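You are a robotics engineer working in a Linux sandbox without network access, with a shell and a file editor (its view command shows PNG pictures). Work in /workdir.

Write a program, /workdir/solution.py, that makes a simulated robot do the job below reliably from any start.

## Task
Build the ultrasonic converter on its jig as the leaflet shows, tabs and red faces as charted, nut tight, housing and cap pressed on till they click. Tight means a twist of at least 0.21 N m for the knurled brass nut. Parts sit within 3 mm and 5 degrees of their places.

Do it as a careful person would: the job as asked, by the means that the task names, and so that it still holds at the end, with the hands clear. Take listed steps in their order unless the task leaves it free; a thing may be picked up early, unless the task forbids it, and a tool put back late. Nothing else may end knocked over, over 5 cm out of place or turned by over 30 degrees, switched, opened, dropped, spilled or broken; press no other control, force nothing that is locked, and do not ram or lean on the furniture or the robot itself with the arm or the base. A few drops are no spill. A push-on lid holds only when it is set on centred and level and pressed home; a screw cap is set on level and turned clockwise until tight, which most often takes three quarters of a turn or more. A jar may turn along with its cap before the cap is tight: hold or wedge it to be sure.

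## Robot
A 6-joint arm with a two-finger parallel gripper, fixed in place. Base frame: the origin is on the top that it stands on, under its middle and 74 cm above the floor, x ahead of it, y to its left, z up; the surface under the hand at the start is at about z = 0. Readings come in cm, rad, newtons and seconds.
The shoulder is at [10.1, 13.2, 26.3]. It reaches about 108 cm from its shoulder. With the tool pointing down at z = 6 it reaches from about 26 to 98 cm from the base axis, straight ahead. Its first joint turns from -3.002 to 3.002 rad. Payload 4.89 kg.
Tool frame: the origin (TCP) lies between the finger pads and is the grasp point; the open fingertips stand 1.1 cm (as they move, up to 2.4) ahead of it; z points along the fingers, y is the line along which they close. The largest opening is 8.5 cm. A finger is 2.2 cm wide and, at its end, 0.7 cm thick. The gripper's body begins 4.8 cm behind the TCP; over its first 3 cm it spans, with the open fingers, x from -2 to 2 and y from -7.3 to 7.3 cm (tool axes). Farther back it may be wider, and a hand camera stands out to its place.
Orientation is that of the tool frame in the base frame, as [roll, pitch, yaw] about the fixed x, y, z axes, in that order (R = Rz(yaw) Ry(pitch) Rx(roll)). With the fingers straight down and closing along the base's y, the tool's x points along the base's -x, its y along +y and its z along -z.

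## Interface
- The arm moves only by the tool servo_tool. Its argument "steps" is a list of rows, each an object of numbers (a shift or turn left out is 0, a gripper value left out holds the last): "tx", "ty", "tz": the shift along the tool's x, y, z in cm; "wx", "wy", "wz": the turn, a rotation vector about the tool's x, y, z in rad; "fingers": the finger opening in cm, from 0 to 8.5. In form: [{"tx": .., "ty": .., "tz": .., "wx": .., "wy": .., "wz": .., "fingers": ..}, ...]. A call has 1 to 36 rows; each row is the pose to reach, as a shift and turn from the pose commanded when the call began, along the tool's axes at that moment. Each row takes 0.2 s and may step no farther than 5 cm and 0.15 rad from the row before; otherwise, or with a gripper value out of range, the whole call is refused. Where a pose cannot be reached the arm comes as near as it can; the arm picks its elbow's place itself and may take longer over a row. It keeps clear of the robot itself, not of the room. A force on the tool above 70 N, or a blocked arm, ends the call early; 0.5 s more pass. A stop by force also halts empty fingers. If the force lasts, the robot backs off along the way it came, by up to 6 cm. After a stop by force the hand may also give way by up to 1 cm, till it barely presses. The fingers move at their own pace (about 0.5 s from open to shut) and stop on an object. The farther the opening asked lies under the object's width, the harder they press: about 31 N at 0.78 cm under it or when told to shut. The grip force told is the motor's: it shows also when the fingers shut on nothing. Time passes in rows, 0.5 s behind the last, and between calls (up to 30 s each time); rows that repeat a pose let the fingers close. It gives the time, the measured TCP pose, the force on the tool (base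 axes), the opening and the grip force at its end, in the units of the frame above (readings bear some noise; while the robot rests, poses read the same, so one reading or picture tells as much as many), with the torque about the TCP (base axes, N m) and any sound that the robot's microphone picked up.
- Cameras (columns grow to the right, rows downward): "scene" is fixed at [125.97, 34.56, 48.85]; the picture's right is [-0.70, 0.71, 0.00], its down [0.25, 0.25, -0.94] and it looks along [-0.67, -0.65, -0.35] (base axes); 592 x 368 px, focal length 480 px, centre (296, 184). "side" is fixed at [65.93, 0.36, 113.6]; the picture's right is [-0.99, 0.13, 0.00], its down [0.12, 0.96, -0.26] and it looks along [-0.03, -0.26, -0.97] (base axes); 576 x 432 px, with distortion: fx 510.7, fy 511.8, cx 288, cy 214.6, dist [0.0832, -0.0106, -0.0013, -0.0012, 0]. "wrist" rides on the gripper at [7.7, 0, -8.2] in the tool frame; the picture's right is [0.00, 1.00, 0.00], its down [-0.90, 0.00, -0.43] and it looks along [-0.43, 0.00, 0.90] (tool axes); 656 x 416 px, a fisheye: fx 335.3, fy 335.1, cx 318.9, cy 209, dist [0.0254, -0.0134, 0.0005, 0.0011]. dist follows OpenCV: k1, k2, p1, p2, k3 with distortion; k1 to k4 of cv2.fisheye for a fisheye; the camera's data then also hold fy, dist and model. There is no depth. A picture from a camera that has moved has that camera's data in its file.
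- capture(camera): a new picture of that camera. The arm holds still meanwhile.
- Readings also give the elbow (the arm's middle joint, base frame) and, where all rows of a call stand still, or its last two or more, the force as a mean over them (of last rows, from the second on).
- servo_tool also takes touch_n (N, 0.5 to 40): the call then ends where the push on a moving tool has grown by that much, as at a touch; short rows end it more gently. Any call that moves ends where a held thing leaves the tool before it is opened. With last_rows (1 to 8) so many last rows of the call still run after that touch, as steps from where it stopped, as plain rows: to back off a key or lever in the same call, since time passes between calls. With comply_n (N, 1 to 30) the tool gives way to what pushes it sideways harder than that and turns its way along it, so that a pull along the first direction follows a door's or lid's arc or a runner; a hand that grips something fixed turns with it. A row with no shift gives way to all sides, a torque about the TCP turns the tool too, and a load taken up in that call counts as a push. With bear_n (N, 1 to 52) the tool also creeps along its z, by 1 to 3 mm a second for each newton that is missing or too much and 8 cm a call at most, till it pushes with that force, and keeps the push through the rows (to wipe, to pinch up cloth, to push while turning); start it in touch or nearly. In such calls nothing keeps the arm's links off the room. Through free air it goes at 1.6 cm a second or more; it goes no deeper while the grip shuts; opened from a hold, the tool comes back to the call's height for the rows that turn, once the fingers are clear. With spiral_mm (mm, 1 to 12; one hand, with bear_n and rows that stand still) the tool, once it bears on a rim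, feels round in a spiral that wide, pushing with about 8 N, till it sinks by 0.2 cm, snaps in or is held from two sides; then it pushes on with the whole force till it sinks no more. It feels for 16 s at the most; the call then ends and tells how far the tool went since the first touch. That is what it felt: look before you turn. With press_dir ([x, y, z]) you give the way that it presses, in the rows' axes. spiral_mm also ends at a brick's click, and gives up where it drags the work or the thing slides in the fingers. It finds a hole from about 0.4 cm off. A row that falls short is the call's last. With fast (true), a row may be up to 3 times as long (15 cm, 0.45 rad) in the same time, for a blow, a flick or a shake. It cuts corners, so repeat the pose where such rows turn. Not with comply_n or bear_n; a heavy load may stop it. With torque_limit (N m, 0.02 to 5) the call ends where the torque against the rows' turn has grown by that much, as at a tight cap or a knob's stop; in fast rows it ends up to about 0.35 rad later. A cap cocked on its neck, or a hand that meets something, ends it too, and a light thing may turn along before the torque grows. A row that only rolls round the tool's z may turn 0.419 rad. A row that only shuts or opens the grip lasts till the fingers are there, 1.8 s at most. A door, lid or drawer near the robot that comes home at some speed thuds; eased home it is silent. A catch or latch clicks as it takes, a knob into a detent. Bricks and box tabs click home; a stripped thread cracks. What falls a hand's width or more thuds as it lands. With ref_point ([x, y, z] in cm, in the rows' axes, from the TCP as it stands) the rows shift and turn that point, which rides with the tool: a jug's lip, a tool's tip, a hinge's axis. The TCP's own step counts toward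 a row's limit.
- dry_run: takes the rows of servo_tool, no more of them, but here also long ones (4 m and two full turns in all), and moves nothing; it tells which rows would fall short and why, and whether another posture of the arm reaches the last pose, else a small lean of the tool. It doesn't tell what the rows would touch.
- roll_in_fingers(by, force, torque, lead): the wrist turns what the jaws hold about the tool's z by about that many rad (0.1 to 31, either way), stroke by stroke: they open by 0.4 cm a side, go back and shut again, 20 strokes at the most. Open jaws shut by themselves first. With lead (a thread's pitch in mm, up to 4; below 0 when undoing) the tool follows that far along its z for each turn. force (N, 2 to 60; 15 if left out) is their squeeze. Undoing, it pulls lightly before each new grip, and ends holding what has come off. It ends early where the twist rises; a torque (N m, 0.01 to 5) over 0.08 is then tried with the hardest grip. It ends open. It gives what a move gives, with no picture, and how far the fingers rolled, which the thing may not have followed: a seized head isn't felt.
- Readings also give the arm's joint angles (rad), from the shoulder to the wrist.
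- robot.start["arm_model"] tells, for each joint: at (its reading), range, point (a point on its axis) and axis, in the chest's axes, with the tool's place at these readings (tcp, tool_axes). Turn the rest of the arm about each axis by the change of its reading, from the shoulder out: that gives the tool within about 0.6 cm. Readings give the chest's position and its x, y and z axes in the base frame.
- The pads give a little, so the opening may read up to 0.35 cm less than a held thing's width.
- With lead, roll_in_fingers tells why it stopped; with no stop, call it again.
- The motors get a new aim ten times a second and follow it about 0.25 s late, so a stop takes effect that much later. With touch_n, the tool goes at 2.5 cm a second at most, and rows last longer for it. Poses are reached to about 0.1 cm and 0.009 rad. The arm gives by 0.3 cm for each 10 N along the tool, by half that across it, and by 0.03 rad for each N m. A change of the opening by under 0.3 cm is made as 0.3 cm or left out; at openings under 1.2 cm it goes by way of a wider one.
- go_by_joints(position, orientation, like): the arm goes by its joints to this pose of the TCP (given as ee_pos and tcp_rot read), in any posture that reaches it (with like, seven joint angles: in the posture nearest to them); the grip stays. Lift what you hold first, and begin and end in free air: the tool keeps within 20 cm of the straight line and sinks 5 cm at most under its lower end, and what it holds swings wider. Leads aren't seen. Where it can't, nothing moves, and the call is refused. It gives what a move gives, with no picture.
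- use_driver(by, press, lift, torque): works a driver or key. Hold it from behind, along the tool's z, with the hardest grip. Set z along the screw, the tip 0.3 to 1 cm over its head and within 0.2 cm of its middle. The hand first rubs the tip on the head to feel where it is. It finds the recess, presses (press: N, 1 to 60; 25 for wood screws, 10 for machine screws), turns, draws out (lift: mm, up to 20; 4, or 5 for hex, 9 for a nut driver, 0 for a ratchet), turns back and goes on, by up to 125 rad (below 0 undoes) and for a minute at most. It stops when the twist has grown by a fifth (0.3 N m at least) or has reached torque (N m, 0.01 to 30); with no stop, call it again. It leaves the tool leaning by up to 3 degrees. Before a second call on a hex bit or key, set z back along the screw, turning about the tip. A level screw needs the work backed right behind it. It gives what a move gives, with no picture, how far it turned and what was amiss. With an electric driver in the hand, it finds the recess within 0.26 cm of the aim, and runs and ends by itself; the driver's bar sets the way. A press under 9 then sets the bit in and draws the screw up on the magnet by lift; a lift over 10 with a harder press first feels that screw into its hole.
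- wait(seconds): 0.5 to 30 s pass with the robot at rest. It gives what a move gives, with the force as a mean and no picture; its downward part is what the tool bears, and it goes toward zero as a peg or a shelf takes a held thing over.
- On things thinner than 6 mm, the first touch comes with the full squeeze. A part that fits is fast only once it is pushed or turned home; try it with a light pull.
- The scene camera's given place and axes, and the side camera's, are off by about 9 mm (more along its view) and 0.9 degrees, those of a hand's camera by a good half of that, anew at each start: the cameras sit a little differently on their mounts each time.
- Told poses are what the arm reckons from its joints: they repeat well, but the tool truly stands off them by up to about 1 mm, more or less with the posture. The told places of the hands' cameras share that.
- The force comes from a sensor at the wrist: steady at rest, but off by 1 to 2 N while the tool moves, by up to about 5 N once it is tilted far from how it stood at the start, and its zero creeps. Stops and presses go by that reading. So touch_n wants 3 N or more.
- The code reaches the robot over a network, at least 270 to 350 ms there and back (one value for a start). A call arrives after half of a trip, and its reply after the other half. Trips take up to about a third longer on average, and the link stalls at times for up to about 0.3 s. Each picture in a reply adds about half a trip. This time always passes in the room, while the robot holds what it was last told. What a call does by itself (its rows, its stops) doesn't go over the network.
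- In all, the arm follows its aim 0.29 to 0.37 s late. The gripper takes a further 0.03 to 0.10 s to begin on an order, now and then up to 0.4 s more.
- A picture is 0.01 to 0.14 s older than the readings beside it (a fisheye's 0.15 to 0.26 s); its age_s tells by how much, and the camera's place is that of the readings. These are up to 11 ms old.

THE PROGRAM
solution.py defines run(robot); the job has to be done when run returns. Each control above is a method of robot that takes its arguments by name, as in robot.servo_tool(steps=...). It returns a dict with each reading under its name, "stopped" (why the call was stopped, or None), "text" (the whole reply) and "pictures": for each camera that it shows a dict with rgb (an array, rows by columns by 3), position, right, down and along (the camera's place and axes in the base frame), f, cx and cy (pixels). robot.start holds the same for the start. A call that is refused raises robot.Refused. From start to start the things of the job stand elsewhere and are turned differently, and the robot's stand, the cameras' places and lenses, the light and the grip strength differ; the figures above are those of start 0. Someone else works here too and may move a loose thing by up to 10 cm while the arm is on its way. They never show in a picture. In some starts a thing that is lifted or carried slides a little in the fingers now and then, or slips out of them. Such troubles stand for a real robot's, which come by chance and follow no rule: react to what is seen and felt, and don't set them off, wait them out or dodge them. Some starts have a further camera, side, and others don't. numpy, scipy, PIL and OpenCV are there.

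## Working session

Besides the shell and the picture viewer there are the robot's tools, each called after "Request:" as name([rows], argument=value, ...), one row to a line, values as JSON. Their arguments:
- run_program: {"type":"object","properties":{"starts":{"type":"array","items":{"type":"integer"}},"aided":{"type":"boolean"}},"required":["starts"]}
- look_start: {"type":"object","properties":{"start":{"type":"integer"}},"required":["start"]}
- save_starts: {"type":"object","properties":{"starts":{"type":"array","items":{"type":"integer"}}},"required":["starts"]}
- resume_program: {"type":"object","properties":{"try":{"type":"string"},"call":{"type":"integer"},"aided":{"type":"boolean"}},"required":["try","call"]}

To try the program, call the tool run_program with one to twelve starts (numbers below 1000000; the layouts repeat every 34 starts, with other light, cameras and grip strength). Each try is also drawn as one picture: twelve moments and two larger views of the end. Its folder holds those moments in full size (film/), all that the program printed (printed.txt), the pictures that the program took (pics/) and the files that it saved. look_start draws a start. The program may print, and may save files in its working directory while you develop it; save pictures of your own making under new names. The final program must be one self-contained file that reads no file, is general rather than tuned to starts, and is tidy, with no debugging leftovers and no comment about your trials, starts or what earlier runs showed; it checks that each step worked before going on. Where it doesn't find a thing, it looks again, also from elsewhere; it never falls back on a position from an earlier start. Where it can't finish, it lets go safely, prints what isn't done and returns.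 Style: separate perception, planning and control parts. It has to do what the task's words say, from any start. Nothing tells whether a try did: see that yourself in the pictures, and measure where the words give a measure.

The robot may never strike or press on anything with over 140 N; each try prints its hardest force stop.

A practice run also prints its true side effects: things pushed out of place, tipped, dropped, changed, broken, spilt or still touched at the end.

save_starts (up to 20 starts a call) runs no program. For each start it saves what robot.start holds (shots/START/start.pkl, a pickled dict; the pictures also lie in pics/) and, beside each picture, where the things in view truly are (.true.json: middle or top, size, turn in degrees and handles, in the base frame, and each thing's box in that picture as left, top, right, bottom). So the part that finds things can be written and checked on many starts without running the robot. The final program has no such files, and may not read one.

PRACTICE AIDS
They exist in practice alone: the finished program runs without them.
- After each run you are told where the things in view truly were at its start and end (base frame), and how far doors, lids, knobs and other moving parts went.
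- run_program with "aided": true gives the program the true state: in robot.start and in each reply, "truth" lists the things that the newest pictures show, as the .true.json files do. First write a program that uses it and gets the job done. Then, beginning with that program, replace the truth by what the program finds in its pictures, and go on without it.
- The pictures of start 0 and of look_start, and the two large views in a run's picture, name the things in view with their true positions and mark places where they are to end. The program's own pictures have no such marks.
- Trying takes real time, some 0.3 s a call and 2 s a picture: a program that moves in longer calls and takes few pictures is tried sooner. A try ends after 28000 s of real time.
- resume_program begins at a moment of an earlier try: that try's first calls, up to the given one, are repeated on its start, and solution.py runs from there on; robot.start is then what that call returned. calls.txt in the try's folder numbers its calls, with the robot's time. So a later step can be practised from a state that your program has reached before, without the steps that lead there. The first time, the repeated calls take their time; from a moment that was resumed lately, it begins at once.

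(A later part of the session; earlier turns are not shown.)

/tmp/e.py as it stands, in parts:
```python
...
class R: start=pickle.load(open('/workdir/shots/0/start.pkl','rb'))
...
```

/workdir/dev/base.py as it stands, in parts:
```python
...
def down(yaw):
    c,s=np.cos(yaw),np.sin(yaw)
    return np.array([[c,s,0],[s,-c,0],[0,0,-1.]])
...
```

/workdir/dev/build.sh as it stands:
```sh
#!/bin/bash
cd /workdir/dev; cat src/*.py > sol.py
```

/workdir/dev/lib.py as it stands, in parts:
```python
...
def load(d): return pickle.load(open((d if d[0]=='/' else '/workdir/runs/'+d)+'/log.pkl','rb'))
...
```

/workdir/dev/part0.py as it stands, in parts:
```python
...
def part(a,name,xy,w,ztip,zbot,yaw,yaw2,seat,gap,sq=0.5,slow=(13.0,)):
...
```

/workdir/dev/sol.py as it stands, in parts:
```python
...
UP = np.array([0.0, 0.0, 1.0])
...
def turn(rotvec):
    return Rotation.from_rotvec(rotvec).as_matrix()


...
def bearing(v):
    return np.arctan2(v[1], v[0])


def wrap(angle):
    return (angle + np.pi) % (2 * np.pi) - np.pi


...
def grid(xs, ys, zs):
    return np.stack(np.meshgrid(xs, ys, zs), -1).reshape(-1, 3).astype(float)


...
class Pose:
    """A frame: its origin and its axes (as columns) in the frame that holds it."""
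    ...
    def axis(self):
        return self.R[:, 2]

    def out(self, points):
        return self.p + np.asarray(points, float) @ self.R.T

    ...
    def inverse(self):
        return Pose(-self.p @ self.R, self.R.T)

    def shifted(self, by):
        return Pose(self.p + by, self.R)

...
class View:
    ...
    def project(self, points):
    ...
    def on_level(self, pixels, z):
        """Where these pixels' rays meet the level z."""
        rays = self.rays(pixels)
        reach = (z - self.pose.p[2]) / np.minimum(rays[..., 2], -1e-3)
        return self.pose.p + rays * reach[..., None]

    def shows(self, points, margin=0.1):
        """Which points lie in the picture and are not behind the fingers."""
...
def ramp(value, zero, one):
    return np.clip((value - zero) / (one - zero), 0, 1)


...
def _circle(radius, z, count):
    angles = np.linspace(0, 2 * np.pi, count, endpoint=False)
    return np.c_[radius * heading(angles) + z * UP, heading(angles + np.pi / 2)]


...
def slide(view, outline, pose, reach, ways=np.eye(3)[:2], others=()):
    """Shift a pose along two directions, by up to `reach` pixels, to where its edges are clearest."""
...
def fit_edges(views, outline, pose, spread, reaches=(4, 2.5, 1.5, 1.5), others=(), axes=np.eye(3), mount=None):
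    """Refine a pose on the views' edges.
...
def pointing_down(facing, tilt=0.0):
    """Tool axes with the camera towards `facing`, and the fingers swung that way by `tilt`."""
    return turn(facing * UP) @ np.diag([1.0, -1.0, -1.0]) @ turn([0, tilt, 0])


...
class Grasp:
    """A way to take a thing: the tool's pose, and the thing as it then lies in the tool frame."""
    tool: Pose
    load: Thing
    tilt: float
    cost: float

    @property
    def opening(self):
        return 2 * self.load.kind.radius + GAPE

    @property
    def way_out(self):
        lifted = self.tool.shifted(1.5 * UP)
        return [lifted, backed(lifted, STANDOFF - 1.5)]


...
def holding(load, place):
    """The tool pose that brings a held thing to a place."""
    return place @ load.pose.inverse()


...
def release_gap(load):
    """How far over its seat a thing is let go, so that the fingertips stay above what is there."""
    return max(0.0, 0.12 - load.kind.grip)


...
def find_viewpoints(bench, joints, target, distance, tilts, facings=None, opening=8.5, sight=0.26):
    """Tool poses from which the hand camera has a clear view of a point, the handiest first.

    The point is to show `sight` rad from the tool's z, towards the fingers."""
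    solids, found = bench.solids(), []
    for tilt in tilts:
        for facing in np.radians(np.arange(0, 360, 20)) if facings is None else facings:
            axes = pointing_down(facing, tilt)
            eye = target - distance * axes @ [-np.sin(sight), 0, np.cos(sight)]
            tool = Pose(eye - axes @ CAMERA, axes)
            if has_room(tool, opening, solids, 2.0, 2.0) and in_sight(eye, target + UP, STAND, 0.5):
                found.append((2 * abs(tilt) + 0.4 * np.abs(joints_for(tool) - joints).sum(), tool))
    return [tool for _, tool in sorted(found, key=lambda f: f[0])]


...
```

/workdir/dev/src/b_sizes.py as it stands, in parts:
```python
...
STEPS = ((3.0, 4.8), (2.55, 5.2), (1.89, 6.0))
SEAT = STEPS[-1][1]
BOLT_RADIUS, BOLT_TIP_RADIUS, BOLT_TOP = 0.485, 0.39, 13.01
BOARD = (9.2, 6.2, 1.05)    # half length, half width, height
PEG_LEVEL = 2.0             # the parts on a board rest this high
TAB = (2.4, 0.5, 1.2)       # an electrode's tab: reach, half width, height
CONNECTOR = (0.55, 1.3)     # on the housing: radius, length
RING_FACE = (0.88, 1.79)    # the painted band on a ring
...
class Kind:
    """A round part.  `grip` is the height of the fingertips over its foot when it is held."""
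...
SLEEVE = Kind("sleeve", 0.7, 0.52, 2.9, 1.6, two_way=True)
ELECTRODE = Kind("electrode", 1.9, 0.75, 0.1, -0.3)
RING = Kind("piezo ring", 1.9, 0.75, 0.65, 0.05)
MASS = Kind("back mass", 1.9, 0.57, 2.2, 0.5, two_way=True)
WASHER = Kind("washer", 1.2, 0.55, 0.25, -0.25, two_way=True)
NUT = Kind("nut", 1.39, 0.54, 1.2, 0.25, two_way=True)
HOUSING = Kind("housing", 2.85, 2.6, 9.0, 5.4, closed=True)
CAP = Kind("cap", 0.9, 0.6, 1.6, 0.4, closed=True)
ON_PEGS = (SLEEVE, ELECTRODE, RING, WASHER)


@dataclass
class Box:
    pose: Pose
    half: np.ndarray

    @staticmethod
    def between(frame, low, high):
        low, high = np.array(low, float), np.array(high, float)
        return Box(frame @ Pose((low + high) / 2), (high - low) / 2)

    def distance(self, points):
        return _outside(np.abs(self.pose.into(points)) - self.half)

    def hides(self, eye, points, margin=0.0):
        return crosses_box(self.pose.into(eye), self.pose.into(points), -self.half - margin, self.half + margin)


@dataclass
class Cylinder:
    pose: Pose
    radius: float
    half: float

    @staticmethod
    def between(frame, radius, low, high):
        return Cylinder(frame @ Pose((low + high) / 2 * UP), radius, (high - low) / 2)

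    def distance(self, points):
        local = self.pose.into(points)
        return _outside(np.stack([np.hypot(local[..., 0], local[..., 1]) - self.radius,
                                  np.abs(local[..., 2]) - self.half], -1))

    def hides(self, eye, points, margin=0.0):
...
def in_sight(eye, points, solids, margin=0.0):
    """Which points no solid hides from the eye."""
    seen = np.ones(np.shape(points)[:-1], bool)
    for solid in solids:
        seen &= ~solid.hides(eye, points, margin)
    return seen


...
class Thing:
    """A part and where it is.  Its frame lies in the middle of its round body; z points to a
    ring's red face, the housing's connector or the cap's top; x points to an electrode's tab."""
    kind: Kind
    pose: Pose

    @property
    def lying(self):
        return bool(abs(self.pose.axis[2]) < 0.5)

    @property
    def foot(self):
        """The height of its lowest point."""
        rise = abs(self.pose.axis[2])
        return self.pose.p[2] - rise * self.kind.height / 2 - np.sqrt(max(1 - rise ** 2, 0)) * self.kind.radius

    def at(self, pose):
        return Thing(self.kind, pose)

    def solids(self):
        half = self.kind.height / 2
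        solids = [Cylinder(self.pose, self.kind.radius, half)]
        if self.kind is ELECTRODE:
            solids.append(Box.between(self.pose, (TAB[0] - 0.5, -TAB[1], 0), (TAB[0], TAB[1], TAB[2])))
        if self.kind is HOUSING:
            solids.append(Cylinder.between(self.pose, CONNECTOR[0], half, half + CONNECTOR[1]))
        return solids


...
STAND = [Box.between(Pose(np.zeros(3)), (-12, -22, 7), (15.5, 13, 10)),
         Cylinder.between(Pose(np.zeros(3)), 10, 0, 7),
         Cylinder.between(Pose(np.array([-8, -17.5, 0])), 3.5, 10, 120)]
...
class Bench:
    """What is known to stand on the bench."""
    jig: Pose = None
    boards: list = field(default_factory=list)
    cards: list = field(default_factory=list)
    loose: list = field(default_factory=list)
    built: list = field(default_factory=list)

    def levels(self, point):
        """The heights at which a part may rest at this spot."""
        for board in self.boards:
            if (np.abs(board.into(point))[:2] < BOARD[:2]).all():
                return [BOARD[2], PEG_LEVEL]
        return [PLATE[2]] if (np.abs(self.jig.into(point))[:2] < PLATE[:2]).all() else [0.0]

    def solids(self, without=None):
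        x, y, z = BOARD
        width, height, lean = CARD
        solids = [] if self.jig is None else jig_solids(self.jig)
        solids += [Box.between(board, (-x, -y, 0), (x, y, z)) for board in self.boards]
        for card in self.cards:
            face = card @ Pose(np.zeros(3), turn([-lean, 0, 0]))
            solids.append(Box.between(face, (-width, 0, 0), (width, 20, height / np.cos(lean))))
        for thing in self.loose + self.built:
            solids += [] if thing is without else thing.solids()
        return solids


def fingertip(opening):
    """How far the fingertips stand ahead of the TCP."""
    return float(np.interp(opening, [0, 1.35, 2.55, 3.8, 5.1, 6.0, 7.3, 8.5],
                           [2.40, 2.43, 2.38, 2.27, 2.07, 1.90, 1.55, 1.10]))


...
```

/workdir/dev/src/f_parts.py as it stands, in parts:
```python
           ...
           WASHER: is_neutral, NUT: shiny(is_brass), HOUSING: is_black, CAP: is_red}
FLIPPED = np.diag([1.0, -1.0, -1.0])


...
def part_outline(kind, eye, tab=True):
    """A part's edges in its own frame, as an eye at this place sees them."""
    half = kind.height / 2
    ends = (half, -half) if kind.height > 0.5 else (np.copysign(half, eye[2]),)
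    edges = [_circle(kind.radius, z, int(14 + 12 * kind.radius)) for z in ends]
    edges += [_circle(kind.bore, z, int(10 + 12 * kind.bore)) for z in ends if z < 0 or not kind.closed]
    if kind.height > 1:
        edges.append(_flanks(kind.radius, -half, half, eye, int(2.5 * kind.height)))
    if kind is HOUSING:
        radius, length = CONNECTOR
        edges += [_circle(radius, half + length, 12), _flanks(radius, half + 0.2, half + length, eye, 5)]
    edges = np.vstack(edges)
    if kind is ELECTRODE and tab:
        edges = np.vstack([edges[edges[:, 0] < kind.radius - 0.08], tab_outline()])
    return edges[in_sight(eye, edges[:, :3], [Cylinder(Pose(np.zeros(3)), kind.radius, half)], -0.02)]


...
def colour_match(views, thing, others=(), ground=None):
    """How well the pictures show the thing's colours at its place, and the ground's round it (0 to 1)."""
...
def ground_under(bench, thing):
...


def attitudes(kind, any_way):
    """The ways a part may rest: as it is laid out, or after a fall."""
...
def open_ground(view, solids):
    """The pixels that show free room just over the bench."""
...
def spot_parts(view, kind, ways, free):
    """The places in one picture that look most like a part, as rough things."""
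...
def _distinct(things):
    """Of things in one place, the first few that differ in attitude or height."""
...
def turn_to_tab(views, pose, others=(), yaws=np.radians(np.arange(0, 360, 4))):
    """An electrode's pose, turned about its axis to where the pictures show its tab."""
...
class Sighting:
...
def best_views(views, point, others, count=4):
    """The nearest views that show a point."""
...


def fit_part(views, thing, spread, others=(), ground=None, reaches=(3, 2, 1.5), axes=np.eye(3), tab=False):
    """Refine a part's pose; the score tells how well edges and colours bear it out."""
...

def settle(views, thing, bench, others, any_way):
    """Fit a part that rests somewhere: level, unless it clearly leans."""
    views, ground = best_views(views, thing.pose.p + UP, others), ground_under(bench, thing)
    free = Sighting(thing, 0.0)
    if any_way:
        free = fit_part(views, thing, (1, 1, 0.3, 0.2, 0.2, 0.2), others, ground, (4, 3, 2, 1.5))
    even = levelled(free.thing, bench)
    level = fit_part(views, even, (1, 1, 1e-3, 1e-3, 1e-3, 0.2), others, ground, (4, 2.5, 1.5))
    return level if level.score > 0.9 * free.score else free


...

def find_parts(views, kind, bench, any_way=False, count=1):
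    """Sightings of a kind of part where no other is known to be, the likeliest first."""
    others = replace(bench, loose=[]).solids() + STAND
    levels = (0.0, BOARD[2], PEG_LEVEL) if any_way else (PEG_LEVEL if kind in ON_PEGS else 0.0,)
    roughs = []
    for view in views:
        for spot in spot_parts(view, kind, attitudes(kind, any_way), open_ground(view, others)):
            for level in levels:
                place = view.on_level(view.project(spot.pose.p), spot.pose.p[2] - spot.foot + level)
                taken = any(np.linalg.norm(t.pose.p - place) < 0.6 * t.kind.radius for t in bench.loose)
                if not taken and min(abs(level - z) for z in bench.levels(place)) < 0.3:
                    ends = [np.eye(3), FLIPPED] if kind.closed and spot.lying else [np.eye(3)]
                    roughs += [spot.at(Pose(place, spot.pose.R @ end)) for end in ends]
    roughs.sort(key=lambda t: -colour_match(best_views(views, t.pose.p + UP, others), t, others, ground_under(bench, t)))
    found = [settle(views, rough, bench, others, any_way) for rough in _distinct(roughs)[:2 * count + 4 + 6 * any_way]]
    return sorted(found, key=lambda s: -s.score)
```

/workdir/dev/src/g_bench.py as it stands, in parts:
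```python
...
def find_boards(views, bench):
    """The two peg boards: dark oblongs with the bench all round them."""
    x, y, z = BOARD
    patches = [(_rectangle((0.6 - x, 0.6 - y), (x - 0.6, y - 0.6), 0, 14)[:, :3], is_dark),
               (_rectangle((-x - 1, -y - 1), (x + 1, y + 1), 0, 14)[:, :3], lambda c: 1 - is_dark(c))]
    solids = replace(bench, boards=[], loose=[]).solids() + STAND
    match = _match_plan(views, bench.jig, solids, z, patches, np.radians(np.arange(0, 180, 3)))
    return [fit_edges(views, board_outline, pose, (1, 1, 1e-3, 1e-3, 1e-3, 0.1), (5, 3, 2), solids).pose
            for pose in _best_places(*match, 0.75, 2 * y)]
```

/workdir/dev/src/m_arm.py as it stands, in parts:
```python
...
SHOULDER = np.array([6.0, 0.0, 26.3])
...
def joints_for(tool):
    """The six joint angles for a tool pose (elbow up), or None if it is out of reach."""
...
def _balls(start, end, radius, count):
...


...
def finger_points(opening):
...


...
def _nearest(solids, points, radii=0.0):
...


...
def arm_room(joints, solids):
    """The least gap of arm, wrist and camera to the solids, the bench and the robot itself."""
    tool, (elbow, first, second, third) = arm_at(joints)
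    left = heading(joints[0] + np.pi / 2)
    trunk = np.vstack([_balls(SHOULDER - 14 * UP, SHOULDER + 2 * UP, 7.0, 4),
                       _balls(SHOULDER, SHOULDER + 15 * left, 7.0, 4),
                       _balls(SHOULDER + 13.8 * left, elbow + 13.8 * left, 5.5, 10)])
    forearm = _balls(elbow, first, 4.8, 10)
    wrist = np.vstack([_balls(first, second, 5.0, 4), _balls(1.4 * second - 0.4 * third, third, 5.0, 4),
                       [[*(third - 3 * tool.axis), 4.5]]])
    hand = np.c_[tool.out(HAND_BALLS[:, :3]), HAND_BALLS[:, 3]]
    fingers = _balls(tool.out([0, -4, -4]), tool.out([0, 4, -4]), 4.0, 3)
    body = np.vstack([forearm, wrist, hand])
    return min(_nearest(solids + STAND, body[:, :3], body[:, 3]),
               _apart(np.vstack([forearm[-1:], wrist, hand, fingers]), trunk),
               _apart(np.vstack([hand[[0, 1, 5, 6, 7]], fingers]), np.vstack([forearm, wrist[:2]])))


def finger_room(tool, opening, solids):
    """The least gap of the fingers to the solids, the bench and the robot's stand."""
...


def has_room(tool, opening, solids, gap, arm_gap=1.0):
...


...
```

```bash
cd /workdir/dev; python3 - <<'E'
p='src/m_arm.py'; s=open(p).read()
s=s.replace('''    body = np.vstack([forearm, wrist, hand])
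''','''    upper = np.vstack([_balls(SHOULDER + 13.8 * left, elbow + 13.8 * left, 7.5, 12),
                       _balls(elbow, elbow + 13.8 * left, 6.0, 4)])
    body = np.vstack([upper, forearm, wrist, hand])
''')
open(p,'w').write(s)

p='src/b_sizes.py'; s=open(p).read()
s=s.replace('Kind("cap", 0.9, 0.6, 1.6, 0.4','Kind("cap", 0.88, 0.6, 1.55, 0.4')
s=s.replace('''ON_PEGS = (SLEEVE, ELECTRODE, RING, WASHER)
''','''ON_PEGS = (SLEEVE, ELECTRODE, RING, WASHER)
FLIPPED = np.diag([1.0, -1.0, -1.0])


@dataclass(frozen=True)
class Step:
    """A step of the leaflet: the height of the part's foot, and how the chart has it turned."""
    name: str
    kind: Kind
    foot: float
    face: int = 1
    tab: float = None

    @property
    def seat(self):
        """The part's place in the jig's frame."""
        pose = Pose.level([0, 0, self.foot + self.kind.height / 2], self.tab or 0.0)
        return pose if self.face > 0 else Pose(pose.p, FLIPPED)


LEFT, RIGHT, RED_UP, RED_DOWN = np.pi, 0.0, 1, -1
LEAFLET = (Step("sleeve", SLEEVE, SEAT),
           Step("electrode 1", ELECTRODE, SEAT, tab=LEFT), Step("ring 1", RING, 6.1, RED_UP),
           Step("electrode 2", ELECTRODE, 6.75, tab=RIGHT), Step("ring 2", RING, 6.85, RED_DOWN),
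           Step("electrode 3", ELECTRODE, 7.5, tab=LEFT), Step("ring 3", RING, 7.6, RED_UP),
           Step("electrode 4", ELECTRODE, 8.25, tab=RIGHT), Step("ring 4", RING, 8.35, RED_DOWN),
           Step("back mass", MASS, 9.0), Step("washer", WASHER, 11.2), Step("nut", NUT, 11.4),
           Step("housing", HOUSING, STEPS[0][1]), Step("cap", CAP, 14.0))
''')
s=s.replace('''    boards: list = field(default_factory=list)
''','''    boards: list = field(default_factory=list)
    pegs: list = field(default_factory=list)
''')
s=s.replace('''        solids += [Box.between(board, (-x, -y, 0), (x, y, z)) for board in self.boards]
''','''        solids += [Box.between(board, (-x, -y, 0), (x, y, z)) for board in self.boards] + self.pegs
''')
s=s.replace('''    def at(self, pose):
        return Thing(self.kind, pose)
''','''    @property
    def lean(self):
        return float(np.arccos(min(abs(self.pose.axis[2]), 1)))

    def at(self, pose):
        return Thing(self.kind, pose)
''')
open(p,'w').write(s)

p='src/f_parts.py'; s=open(p).read()
s=s.replace("FLIPPED = np.diag([1.0, -1.0, -1.0])\n","")
s=s.replace('''    if kind.height > 1:
        edges.append(_flanks''','''    if kind is RING:
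        edges += [_circle(radius, half, int(10 + 12 * radius)) for radius in RING_FACE]
    if kind.height > 1:
        edges.append(_flanks''')
s=s.replace('''    return edges[in_sight(eye, edges[:, :3], [Cylinder(Pose(np.zeros(3)), kind.radius, half)], -0.02)]
''','''    points = edges[:, :3]
    hidden = Cylinder(Pose(np.zeros(3)), kind.radius, half).hides(eye, points, -0.02)
    at_near_end = points + (eye - points) * ((np.copysign(half, eye[2]) - points[:, 2]) / (eye[2] - points[:, 2]))[:, None]
    through_bore = np.maximum(np.hypot(*points.T[:2]) - 0.15, np.hypot(*at_near_end.T[:2])) < kind.bore - 0.12
    return edges[~hidden | (through_bore & (not kind.closed))]
''')
a=s.index("def find_parts")
s=s[:a]+'''def find_parts(fresh, views, kind, bench, any_way=False, count=1):
    """Sightings of a kind of part in the fresh views, where no other is known to be; the likeliest first."""
    others = bench.fixtures()
    levels = (0.0, BOARD[2], PEG_LEVEL) if any_way else (PEG_LEVEL if kind in ON_PEGS else 0.0,)
    roughs = []
    for view in fresh:
        for spot in spot_parts(view, kind, attitudes(kind, any_way), open_ground(view, others)):
            for level in levels:
                place = view.on_level(view.project(spot.pose.p), spot.pose.p[2] - spot.foot + level)
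                rough = spot.at(Pose(place, spot.pose.R))
                if not bench.is_taken(rough) and min(abs(level - z) for z in bench.levels(place)) < 0.3:
                    roughs += [rough] + [rough.at(rough.pose @ Pose(np.zeros(3), FLIPPED))] * (kind.closed and spot.lying)
    roughs.sort(key=lambda t: -colour_match(best_views(views, t.pose.p + UP, others), t, others, ground_under(bench, t)))
    found = [settle(views, rough, bench, any_way) for rough in _distinct(roughs)[:2 * count + 4 + 6 * any_way]]
    return sorted((s for s in found if not bench.is_taken(s.thing)), key=lambda s: -s.score)


def with_tab(views, thing, others, known=False):
    """The thing turned as the pictures show its tab, if it has one."""
    if thing.kind is not ELECTRODE:
        return thing
    views = best_views(views, thing.pose.p + UP, others)
    turned = thing if known else thing.at(turn_to_tab(views, thing.pose, others))
    return fit_part(views, turned, (0.05, 0.05, 1e-3, 1e-3, 1e-3, 0.2), others, axes=turned.pose.R, tab=True).thing


def fit_held(view, thing):
    """Where a held thing is now; it may have slid in the fingers since it was taken."""
    outline, axes = partial(part_outline, thing.kind), view.hand.R
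    kept = fit_edges([view], outline, thing.pose, (0.15, 0.1, 0.03, 0.01, 0.02, 0.1), (5, 3, 2, 1.5), axes=axes)
    sunk = slide(view, outline, thing.pose, 22, np.array([UP, axes[:, 1]]))
    slid = fit_edges([view], outline, sunk, (0.15, 0.1, 0.4, 0.02, 0.15, 0.15), (6, 4, 3, 2, 1.5), axes=axes)
    moved = np.linalg.norm(kept.pose.p - thing.pose.p) > 0.25 or slid.support > kept.support + 0.1
    return (slid if moved else kept), kept, slid


def fit_on_bolt(view, thing, others, loose=0.02):
    """Fit a part that is on the bolt; `loose` tells how far its height may be off."""
    fit = fit_edges([view], partial(part_outline, thing.kind), thing.pose,
                    (0.08, 0.08, loose, loose / 6, loose / 6, 0.1), (4, 3, 2, 1.5), others)
    return Sighting(thing.at(fit.pose), fit.support)


'''
s=s.replace('''def settle(views, thing, bench, others, any_way):
    """Fit a part that rests somewhere: level, unless it clearly leans."""
''','''def settle(views, thing, bench, any_way):
    """Fit a part that rests somewhere: level, unless it clearly leans."""
    others = bench.fixtures()
''')
open(p,'w').write(s)

p='src/b_sizes.py'; s=open(p).read()
s=s.replace('''    def solids(self, without=None):
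        x, y, z = BOARD''','''    def is_taken(self, thing):
        """Whether a known part or, for the washer, its likeness in a bare peg is at this thing's place."""
        pegs = [peg.pose.p + peg.half * UP for peg in self.pegs if thing.kind is WASHER and peg.radius > 1]
        return (any(np.linalg.norm(t.pose.p - thing.pose.p) < 0.6 * t.kind.radius for t in self.loose)
                or any(np.linalg.norm(top - thing.pose.p) < 0.4 for top in pegs))

    def fixtures(self):
        """The solids that may hide a loose part."""
        return replace(self, loose=[], pegs=[], boards=[]).solids() + STAND

    def solids(self, without=None):
        x, y, z = BOARD''')
open(p,'w').write(s)
p='src/g_bench.py'; s=open(p).read()
s=s.replace("solids = replace(bench, boards=[], loose=[]).solids() + STAND","solids = bench.fixtures()")
s+='''def least_seen(views, bench, around, spread, tried):
    """The middle of the patch of bench that the views have shown worst; nearer to `around` counts more."""
    solids = bench.fixtures() + [Cylinder.between(Pose(SHOULDER * [1, 1, 0]), 9, 10, 36)]
    cells = bench.jig.out(grid(np.arange(-56, 57, 2), np.arange(-28, 23, 2), 1.5))
    cells = cells[np.min([solid.distance(cells) for solid in solids], 0) > 0.5]
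    seen = sum(view.shows(cells, 1.0) * in_sight(view.pose.p, cells, solids, 1.0)
               * ramp(np.linalg.norm(cells - view.pose.p, axis=1), 58, 38) for view in views)
    need = 0.15 ** seen / (1 + (np.linalg.norm(cells - around, axis=1) / spread) ** 3)
    gain = np.exp(-((cells[:, None] - cells[None]) ** 2).sum(-1) / 120) @ need
    for point in tried:
        gain *= 1 - 0.9 * np.exp(-((cells - point) ** 2).sum(-1) / 60)
    return cells[np.argmax(gain * np.sqrt(need))]


'''
open(p,'w').write(s)
E
cat > src/n_grasp.py <<'E'
# ----------------------------------------------------------------------------
# Planning: how to take a thing and where to set it
# ----------------------------------------------------------------------------

STANDOFF = 7.0      # the fingers come and go from this far back
CAMERA = np.array([7.7, 0.0, -8.2])
TILTS = np.radians([0, 10, -10, 20, -20, 30, -30, 40, -40, 50, -50, 60, -60, 70, -70])
TOPPLE = np.radians(68)     # a disc that is let go at this lean falls on its face


def pointing_down(facing, tilt=0.0):
    """Tool axes with the camera towards `facing`, and the fingers swung that way by `tilt`."""
    return turn(facing * UP) @ FLIPPED @ turn([0, tilt, 0])


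def backed(tool, by):
    return tool.shifted(-by * tool.axis)


def holding(load, place):
    """The tool pose that brings a held thing to a place."""
    return place @ load.pose.inverse()


@dataclass
class Grasp:
    """A way to take a thing: the tool's pose, and the thing as it then lies in the tool frame."""
    tool: Pose
    load: Thing
    width: float
    gape: float

    @property
    def opening(self):
        return self.width + self.gape

    @property
    def way_out(self):
        lifted = self.tool.shifted(1.5 * UP)
        return [lifted, backed(lifted, STANDOFF - 1.5)]

    @property
    def slant(self):
        """The swing about the closing line from the tool's -z to the thing's z."""
        return float(np.arctan2(self.load.pose.axis[0], -self.load.pose.axis[2]))

    def following(self, thing):
        return replace(self, tool=holding(self.load, thing.pose))


def _across_lying(thing, facing, tilt):
    """The pads go as low as the ground allows, and no nearer to the foot than standing it up will."""
    kind, axes = thing.kind, pointing_down(facing, tilt)
    top = -np.sign(axes[:, 2] @ thing.pose.axis) * thing.pose.axis if kind.two_way and tilt else thing.pose.axis
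    corners = np.array([[x, 0, fingertip(2 * kind.radius)] for x in (-1.1, 1.1)]) @ axes.T
    along = (-0.2 if kind is HOUSING else 0.2 - kind.height / 2) - (corners @ top).min()
    height = max(0.15 - kind.radius, -1.9) - corners[:, 2].min()
    return Pose(thing.pose.p + along * top + height * UP, axes)


def _round_standing(thing, facing, tilt, others):
    kind = thing.kind
    frame = thing.pose.R if thing.pose.axis[2] > 0 else thing.pose.R @ FLIPPED
    axes, corner = frame @ pointing_down(facing, tilt), 0.8 * np.clip(tilt / 0.8, -1, 1)
    spot = thing.pose.p + (kind.grip - kind.height / 2) * frame[:, 2]
    tool = Pose(spot - axes @ [-corner, 0, fingertip(2 * kind.radius)], axes)
    low = [solid for solid in others if solid.pose.p[2] < BOARD[2] and not isinstance(solid, Cylinder)]
    return tool.shifted(max(0.0, 0.1 - _nearest(low, tool.out(finger_points(round(2 * kind.radius, 1))))) * UP)


def _by_tab(thing, facing, tilt):
    """A flat electrode can't be pinched off the ground, but the edges of its tab can."""
    axes = thing.pose.R @ pointing_down(facing, tilt)
    spot = thing.pose.out([TAB[0] + 0.15, 0, 0.25 + 1.1 * abs(np.sin(tilt))])
    return Pose(spot - axes @ [0, 0, fingertip(2 * TAB[1])], axes)


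def _pads_hold(load):
    """Whether enough of the thing's flank lies between the pads, and a tab is out of their way."""
    flank = load.pose.out(np.outer(np.linspace(-0.5, 0.5, 21), load.kind.height * UP))
    inside = (np.abs(flank[:, 0]) < 1.0) & (flank[:, 2] < fingertip(2 * load.kind.radius) - 0.05)
    if load.kind is ELECTRODE:
        return inside.all() and abs(load.pose.R[1, 0]) < 0.55
    return inside.mean() * load.kind.height >= min(0.25 * load.kind.height, 1.0)


def _raw_grasps(thing, tilt, gape, others):
    def grasp(tool, width):
        return Grasp(tool, thing.at(tool.inverse() @ thing.pose), width, gape)

    if thing.lying:
        tools = [_across_lying(thing, bearing(thing.pose.axis) + way, tilt) for way in (0, np.pi)]
    else:
        tools = [_round_standing(thing, facing, tilt, others) for facing in np.radians(np.arange(0, 360, 15))]
    grasps = [grasp(tool, 2 * thing.kind.radius) for tool in tools]
    grasps = [g for g in grasps if _pads_hold(g.load)]
    if thing.kind is ELECTRODE and thing.pose.axis[2] > 0 and abs(tilt) < 0.6:
        grasps += [grasp(_by_tab(thing, facing, tilt), 2 * TAB[1]) for facing in (np.pi, 0)]
    return grasps


def find_grasps(bench, thing, wanted):
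    """The wanted ways to take a thing, about the best first; they are worked out as they are asked for."""
    others = bench.solids(without=thing)
    for gape in (1.5, 0.7):
        for lean in np.unique(np.abs(TILTS)):
            found = []
            for grasp in (g for tilt in TILTS[np.abs(TILTS) == lean] for g in _raw_grasps(thing, tilt, gape, others)):
                tool = grasp.tool
                stations = [tool, backed(tool, 3), backed(tool, STANDOFF), *grasp.way_out]
                if (wanted(grasp) and all(joints_for(pose) is not None for pose in stations)
                        and finger_room(tool, grasp.opening, thing.solids()) > 0.05
                        and all(has_room(pose, grasp.opening, others, 0.05) for pose in stations)):
                    found.append(grasp)
            yield from sorted(found, key=lambda g: _awkwardness(g, others))


def _awkwardness(grasp, others):
    joints = joints_for(grasp.tool)
    fingers = grasp.tool.out(finger_points(round(grasp.opening, 1)))
    beside = min(solid.distance(fingers).min() for solid in others)
    cost = 3 * max(0, 1.0 - beside) + max(0, 4 - arm_room(joints, others)) + 0.1 * abs(joints[5])
    cost += 0.5 * (grasp.tool.R[2, 0] < -0.1) + 5 * abs(grasp.tool.R[2, 1])
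    if grasp.load.kind is ELECTRODE:
        cost += 3 * abs(grasp.load.pose.R[1, 0]) + 10 * (grasp.width < 2 * ELECTRODE.radius)
    return cost


def hover_rise(step):
    """How far over its seat a part is clear of the bolt, or the cap of the connector."""
    top = STEPS[0][1] + HOUSING.height + CONNECTOR[1] if step.kind is CAP else BOLT_TOP
    return top + 1.0 - step.foot


def release_gap(grasp, place):
    """How far over its seat a thing is let go, so that the fingertips stay above what is there."""
    tips = holding(grasp.load, place).out(grid([-1.1, 1.1], [0], fingertip(grasp.width)))
    return max(0.0, place.p[2] - grasp.load.kind.height / 2 + 0.12 - tips[:, 2].min())


def plan_fitting(bench, grasp, step):
    """A pose of the part on its seat, in the jig's frame, for which the hand has room all the way down."""
    solids, options = bench.solids(), []
    face = FLIPPED if step.kind.two_way and abs(grasp.slant) > np.pi / 2 else np.eye(3)
    for yaw in np.radians(np.arange(0, 360, 15)) if step.tab is None else [0]:
        seat = Pose(step.seat.p, turn(yaw * UP) @ step.seat.R @ face)
        tool = holding(grasp.load, bench.jig @ seat).shifted(release_gap(grasp, seat) * UP)
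        if all(has_room(tool.shifted(f * hover_rise(step) * UP), grasp.opening, solids, 0.02) for f in (0, 0.5, 1.2)):
            joints, across = joints_for(tool), abs(tool.R[:, 1] @ bench.jig.R[:, 0])
            options.append((3 * across + 0.3 * abs(joints[5]) + abs(joints[4] - np.pi / 2), seat))
    return min(options, key=lambda o: o[0])[1] if options else None


def plan_parking(bench, thing, grasp, tilts):
    """Where to set a held thing down in easy reach, with the tool at one of these tilts."""
    solids = bench.solids(without=thing)
    spots = bench.jig.out(grid(np.arange(-36, 37, 3), np.arange(-21, 7, 3), 0.0))
    gaps = np.min([solid.distance(spots + UP) for solid in solids + STAND], 0)
    strain = np.abs(np.linalg.norm(spots[:, :2] - SHOULDER[:2], axis=1) - 58)
    costs = 0.1 * strain + 0.03 * np.linalg.norm(spots - bench.jig.p, axis=1) + np.maximum(0, 10 - gaps)
    for spot in spots[np.argsort(costs)[:12]]:
        options = []
        for tilt in tilts:
            for facing in np.radians(np.arange(0, 360, 20)):
                parked = thing.at(Pose(spot, pointing_down(facing, tilt) @ grasp.load.pose.R))
                place = parked.pose.shifted(-parked.foot * UP)
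                tool = holding(grasp.load, place)
                drop = max(0.0, 0.1 - finger_room(tool, grasp.width, []))
                tool = tool.shifted(drop * UP)
                stations = (tool, tool.shifted(3 * UP), backed(tool, STANDOFF))
                if drop < 0.6 and all(has_room(pose, grasp.opening, solids, 0.05) for pose in stations):
                    joints = joints_for(tool)
                    cost = abs(joints[4] - np.pi / 2) + 0.2 * abs(joints[5]) + max(0, 5 - arm_room(joints, solids))
                    options.append((cost, place))
        if options:
            return min(options, key=lambda o: o[0])[1]
    return None


@dataclass
class Plan:
    """Take a thing, then either fit it on its seat or park it for a better grasp."""
    grasp: Grasp
    seat: Pose = None
    parking: Pose = None


def plan_handling(bench, thing, step):
    """Plans that bring a thing to its seat or nearer to that, about the best first."""
    kind = thing.kind
    upside_down = not kind.two_way and not thing.lying and thing.pose.axis[2] * step.face < 0

    def slant(grasp):
        """The tool's tilt when it holds the thing the right way up."""
        turns = [0, np.pi] if kind.two_way else [0 if step.face > 0 else np.pi]
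        return min((wrap(grasp.slant + t) for t in turns), key=abs)

    def parking_tilts(grasp):
        leans = [0] if not upside_down else [np.pi / 2, -np.pi / 2] if kind.closed else [TOPPLE, -TOPPLE]
        return [t for t in wrap(slant(grasp) + np.array(leans)) if -0.8 < t < 1.4]

    most = 0.03 if kind in (NUT, HOUSING, CAP) else 0.55
    for grasp in find_grasps(bench, thing, lambda g: abs(slant(g)) < most):
        seat = plan_fitting(replace(bench, loose=[t for t in bench.loose if t is not thing]), grasp, step)
        if seat is not None:
            yield Plan(grasp, seat=seat)
    for steepest in (1.08, 1.4):
        for grasp in find_grasps(bench, thing, lambda g: any(t < steepest for t in parking_tilts(g))):
            parking = plan_parking(bench, thing, grasp, parking_tilts(grasp))
            if parking is not None:
                yield Plan(grasp, parking=parking)


def find_viewpoints(bench, joints, target, distance, tilts, facings=None, opening=8.5, sight=0.26):
    """Tool poses from which the hand camera has a clear view of a point, the handiest first.

    The point is to show `sight` rad from the tool's z, towards the fingers."""
    solids, screens, found = bench.solids(), replace(bench, jig=None, built=[]).fixtures(), []
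    for tilt in tilts:
        for facing in np.radians(np.arange(0, 360, 20)) if facings is None else facings:
            axes = pointing_down(facing, tilt)
            eye = target - distance * axes @ [-np.sin(sight), 0, np.cos(sight)]
            tool = Pose(eye - axes @ CAMERA, axes)
            if has_room(tool, opening, solids, 2.0, 2.0) and in_sight(eye, target + UP, screens, 0.5):
                found.append((2 * abs(tilt) + 0.4 * np.abs(joints_for(tool) - joints).sum(), tool))
    return [tool for _, tool in sorted(found, key=lambda f: f[0])]


E
./build.sh; cat > c11.py <<'E'
from lib import *
# plan all steps on all 34 layouts from the true places
import json
def bench_of(s):
    T={}
    for f in glob.glob('/workdir/shots/%d/**/*.true.json'%s,recursive=True):
        d=json.load(open(f)); d=d['things'] if isinstance(d,dict) else d
        for x in d: T[(x['name'],tuple(x['centre']))]=x
    return list(T.values())
if __name__=='__main__':
    print(glob.glob('/workdir/shots/0/**/*',recursive=True)); print(bench_of(0)[:2],len(bench_of(0)))
    print(type(pickle.load(open('jigs.pkl','rb'))), list(pickle.load(open('jigs.pkl','rb')).items())[:2])
E
python3 c11.py | cut -c1-1500
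```

```text
['/workdir/shots/0/start.pkl', '/workdir/shots/0/pics', '/workdir/shots/0/pics/000_wrist.true.json', '/workdir/shots/0/pics/000_scene.png', '/workdir/shots/0/pics/000_side.true.json', '/workdir/shots/0/pics/000_wrist.json', '/workdir/shots/0/pics/000_scene.json', '/workdir/shots/0/pics/000_scene.true.json', '/workdir/shots/0/pics/000_wrist.png', '/workdir/shots/0/pics/000_side.json', '/workdir/shots/0/pics/000_side.png']
[{'name': 'white insulating sleeve', 'centre': [64.3, -34.5, 3.5], 'size': [1.4, 1.4, 2.9], 'yaw': 151.0, 'tilt': 0, 'foot_top_z': [2.0, 4.9], 'box': [271, 221, 278, 236]}, {'name': 'copper electrode', 'centre': [33.6, -18.4, 2.6], 'size': [4.3, 3.8, 1.2], 'yaw': -5.0, 'tilt': 0, 'foot_top_z': [2.0, 3.2], 'box': [409, 212, 425, 218]}] 15
<class 'dict'> [(0, (0.938539255285967, array([ 51.17, -26.81,   0.  ]), np.float64(3.1315926535897933))), (1, (0.938539255285967, array([ 28.11, -38.41,   0.  ]), np.float64(-1.5666296601282304)))]
```

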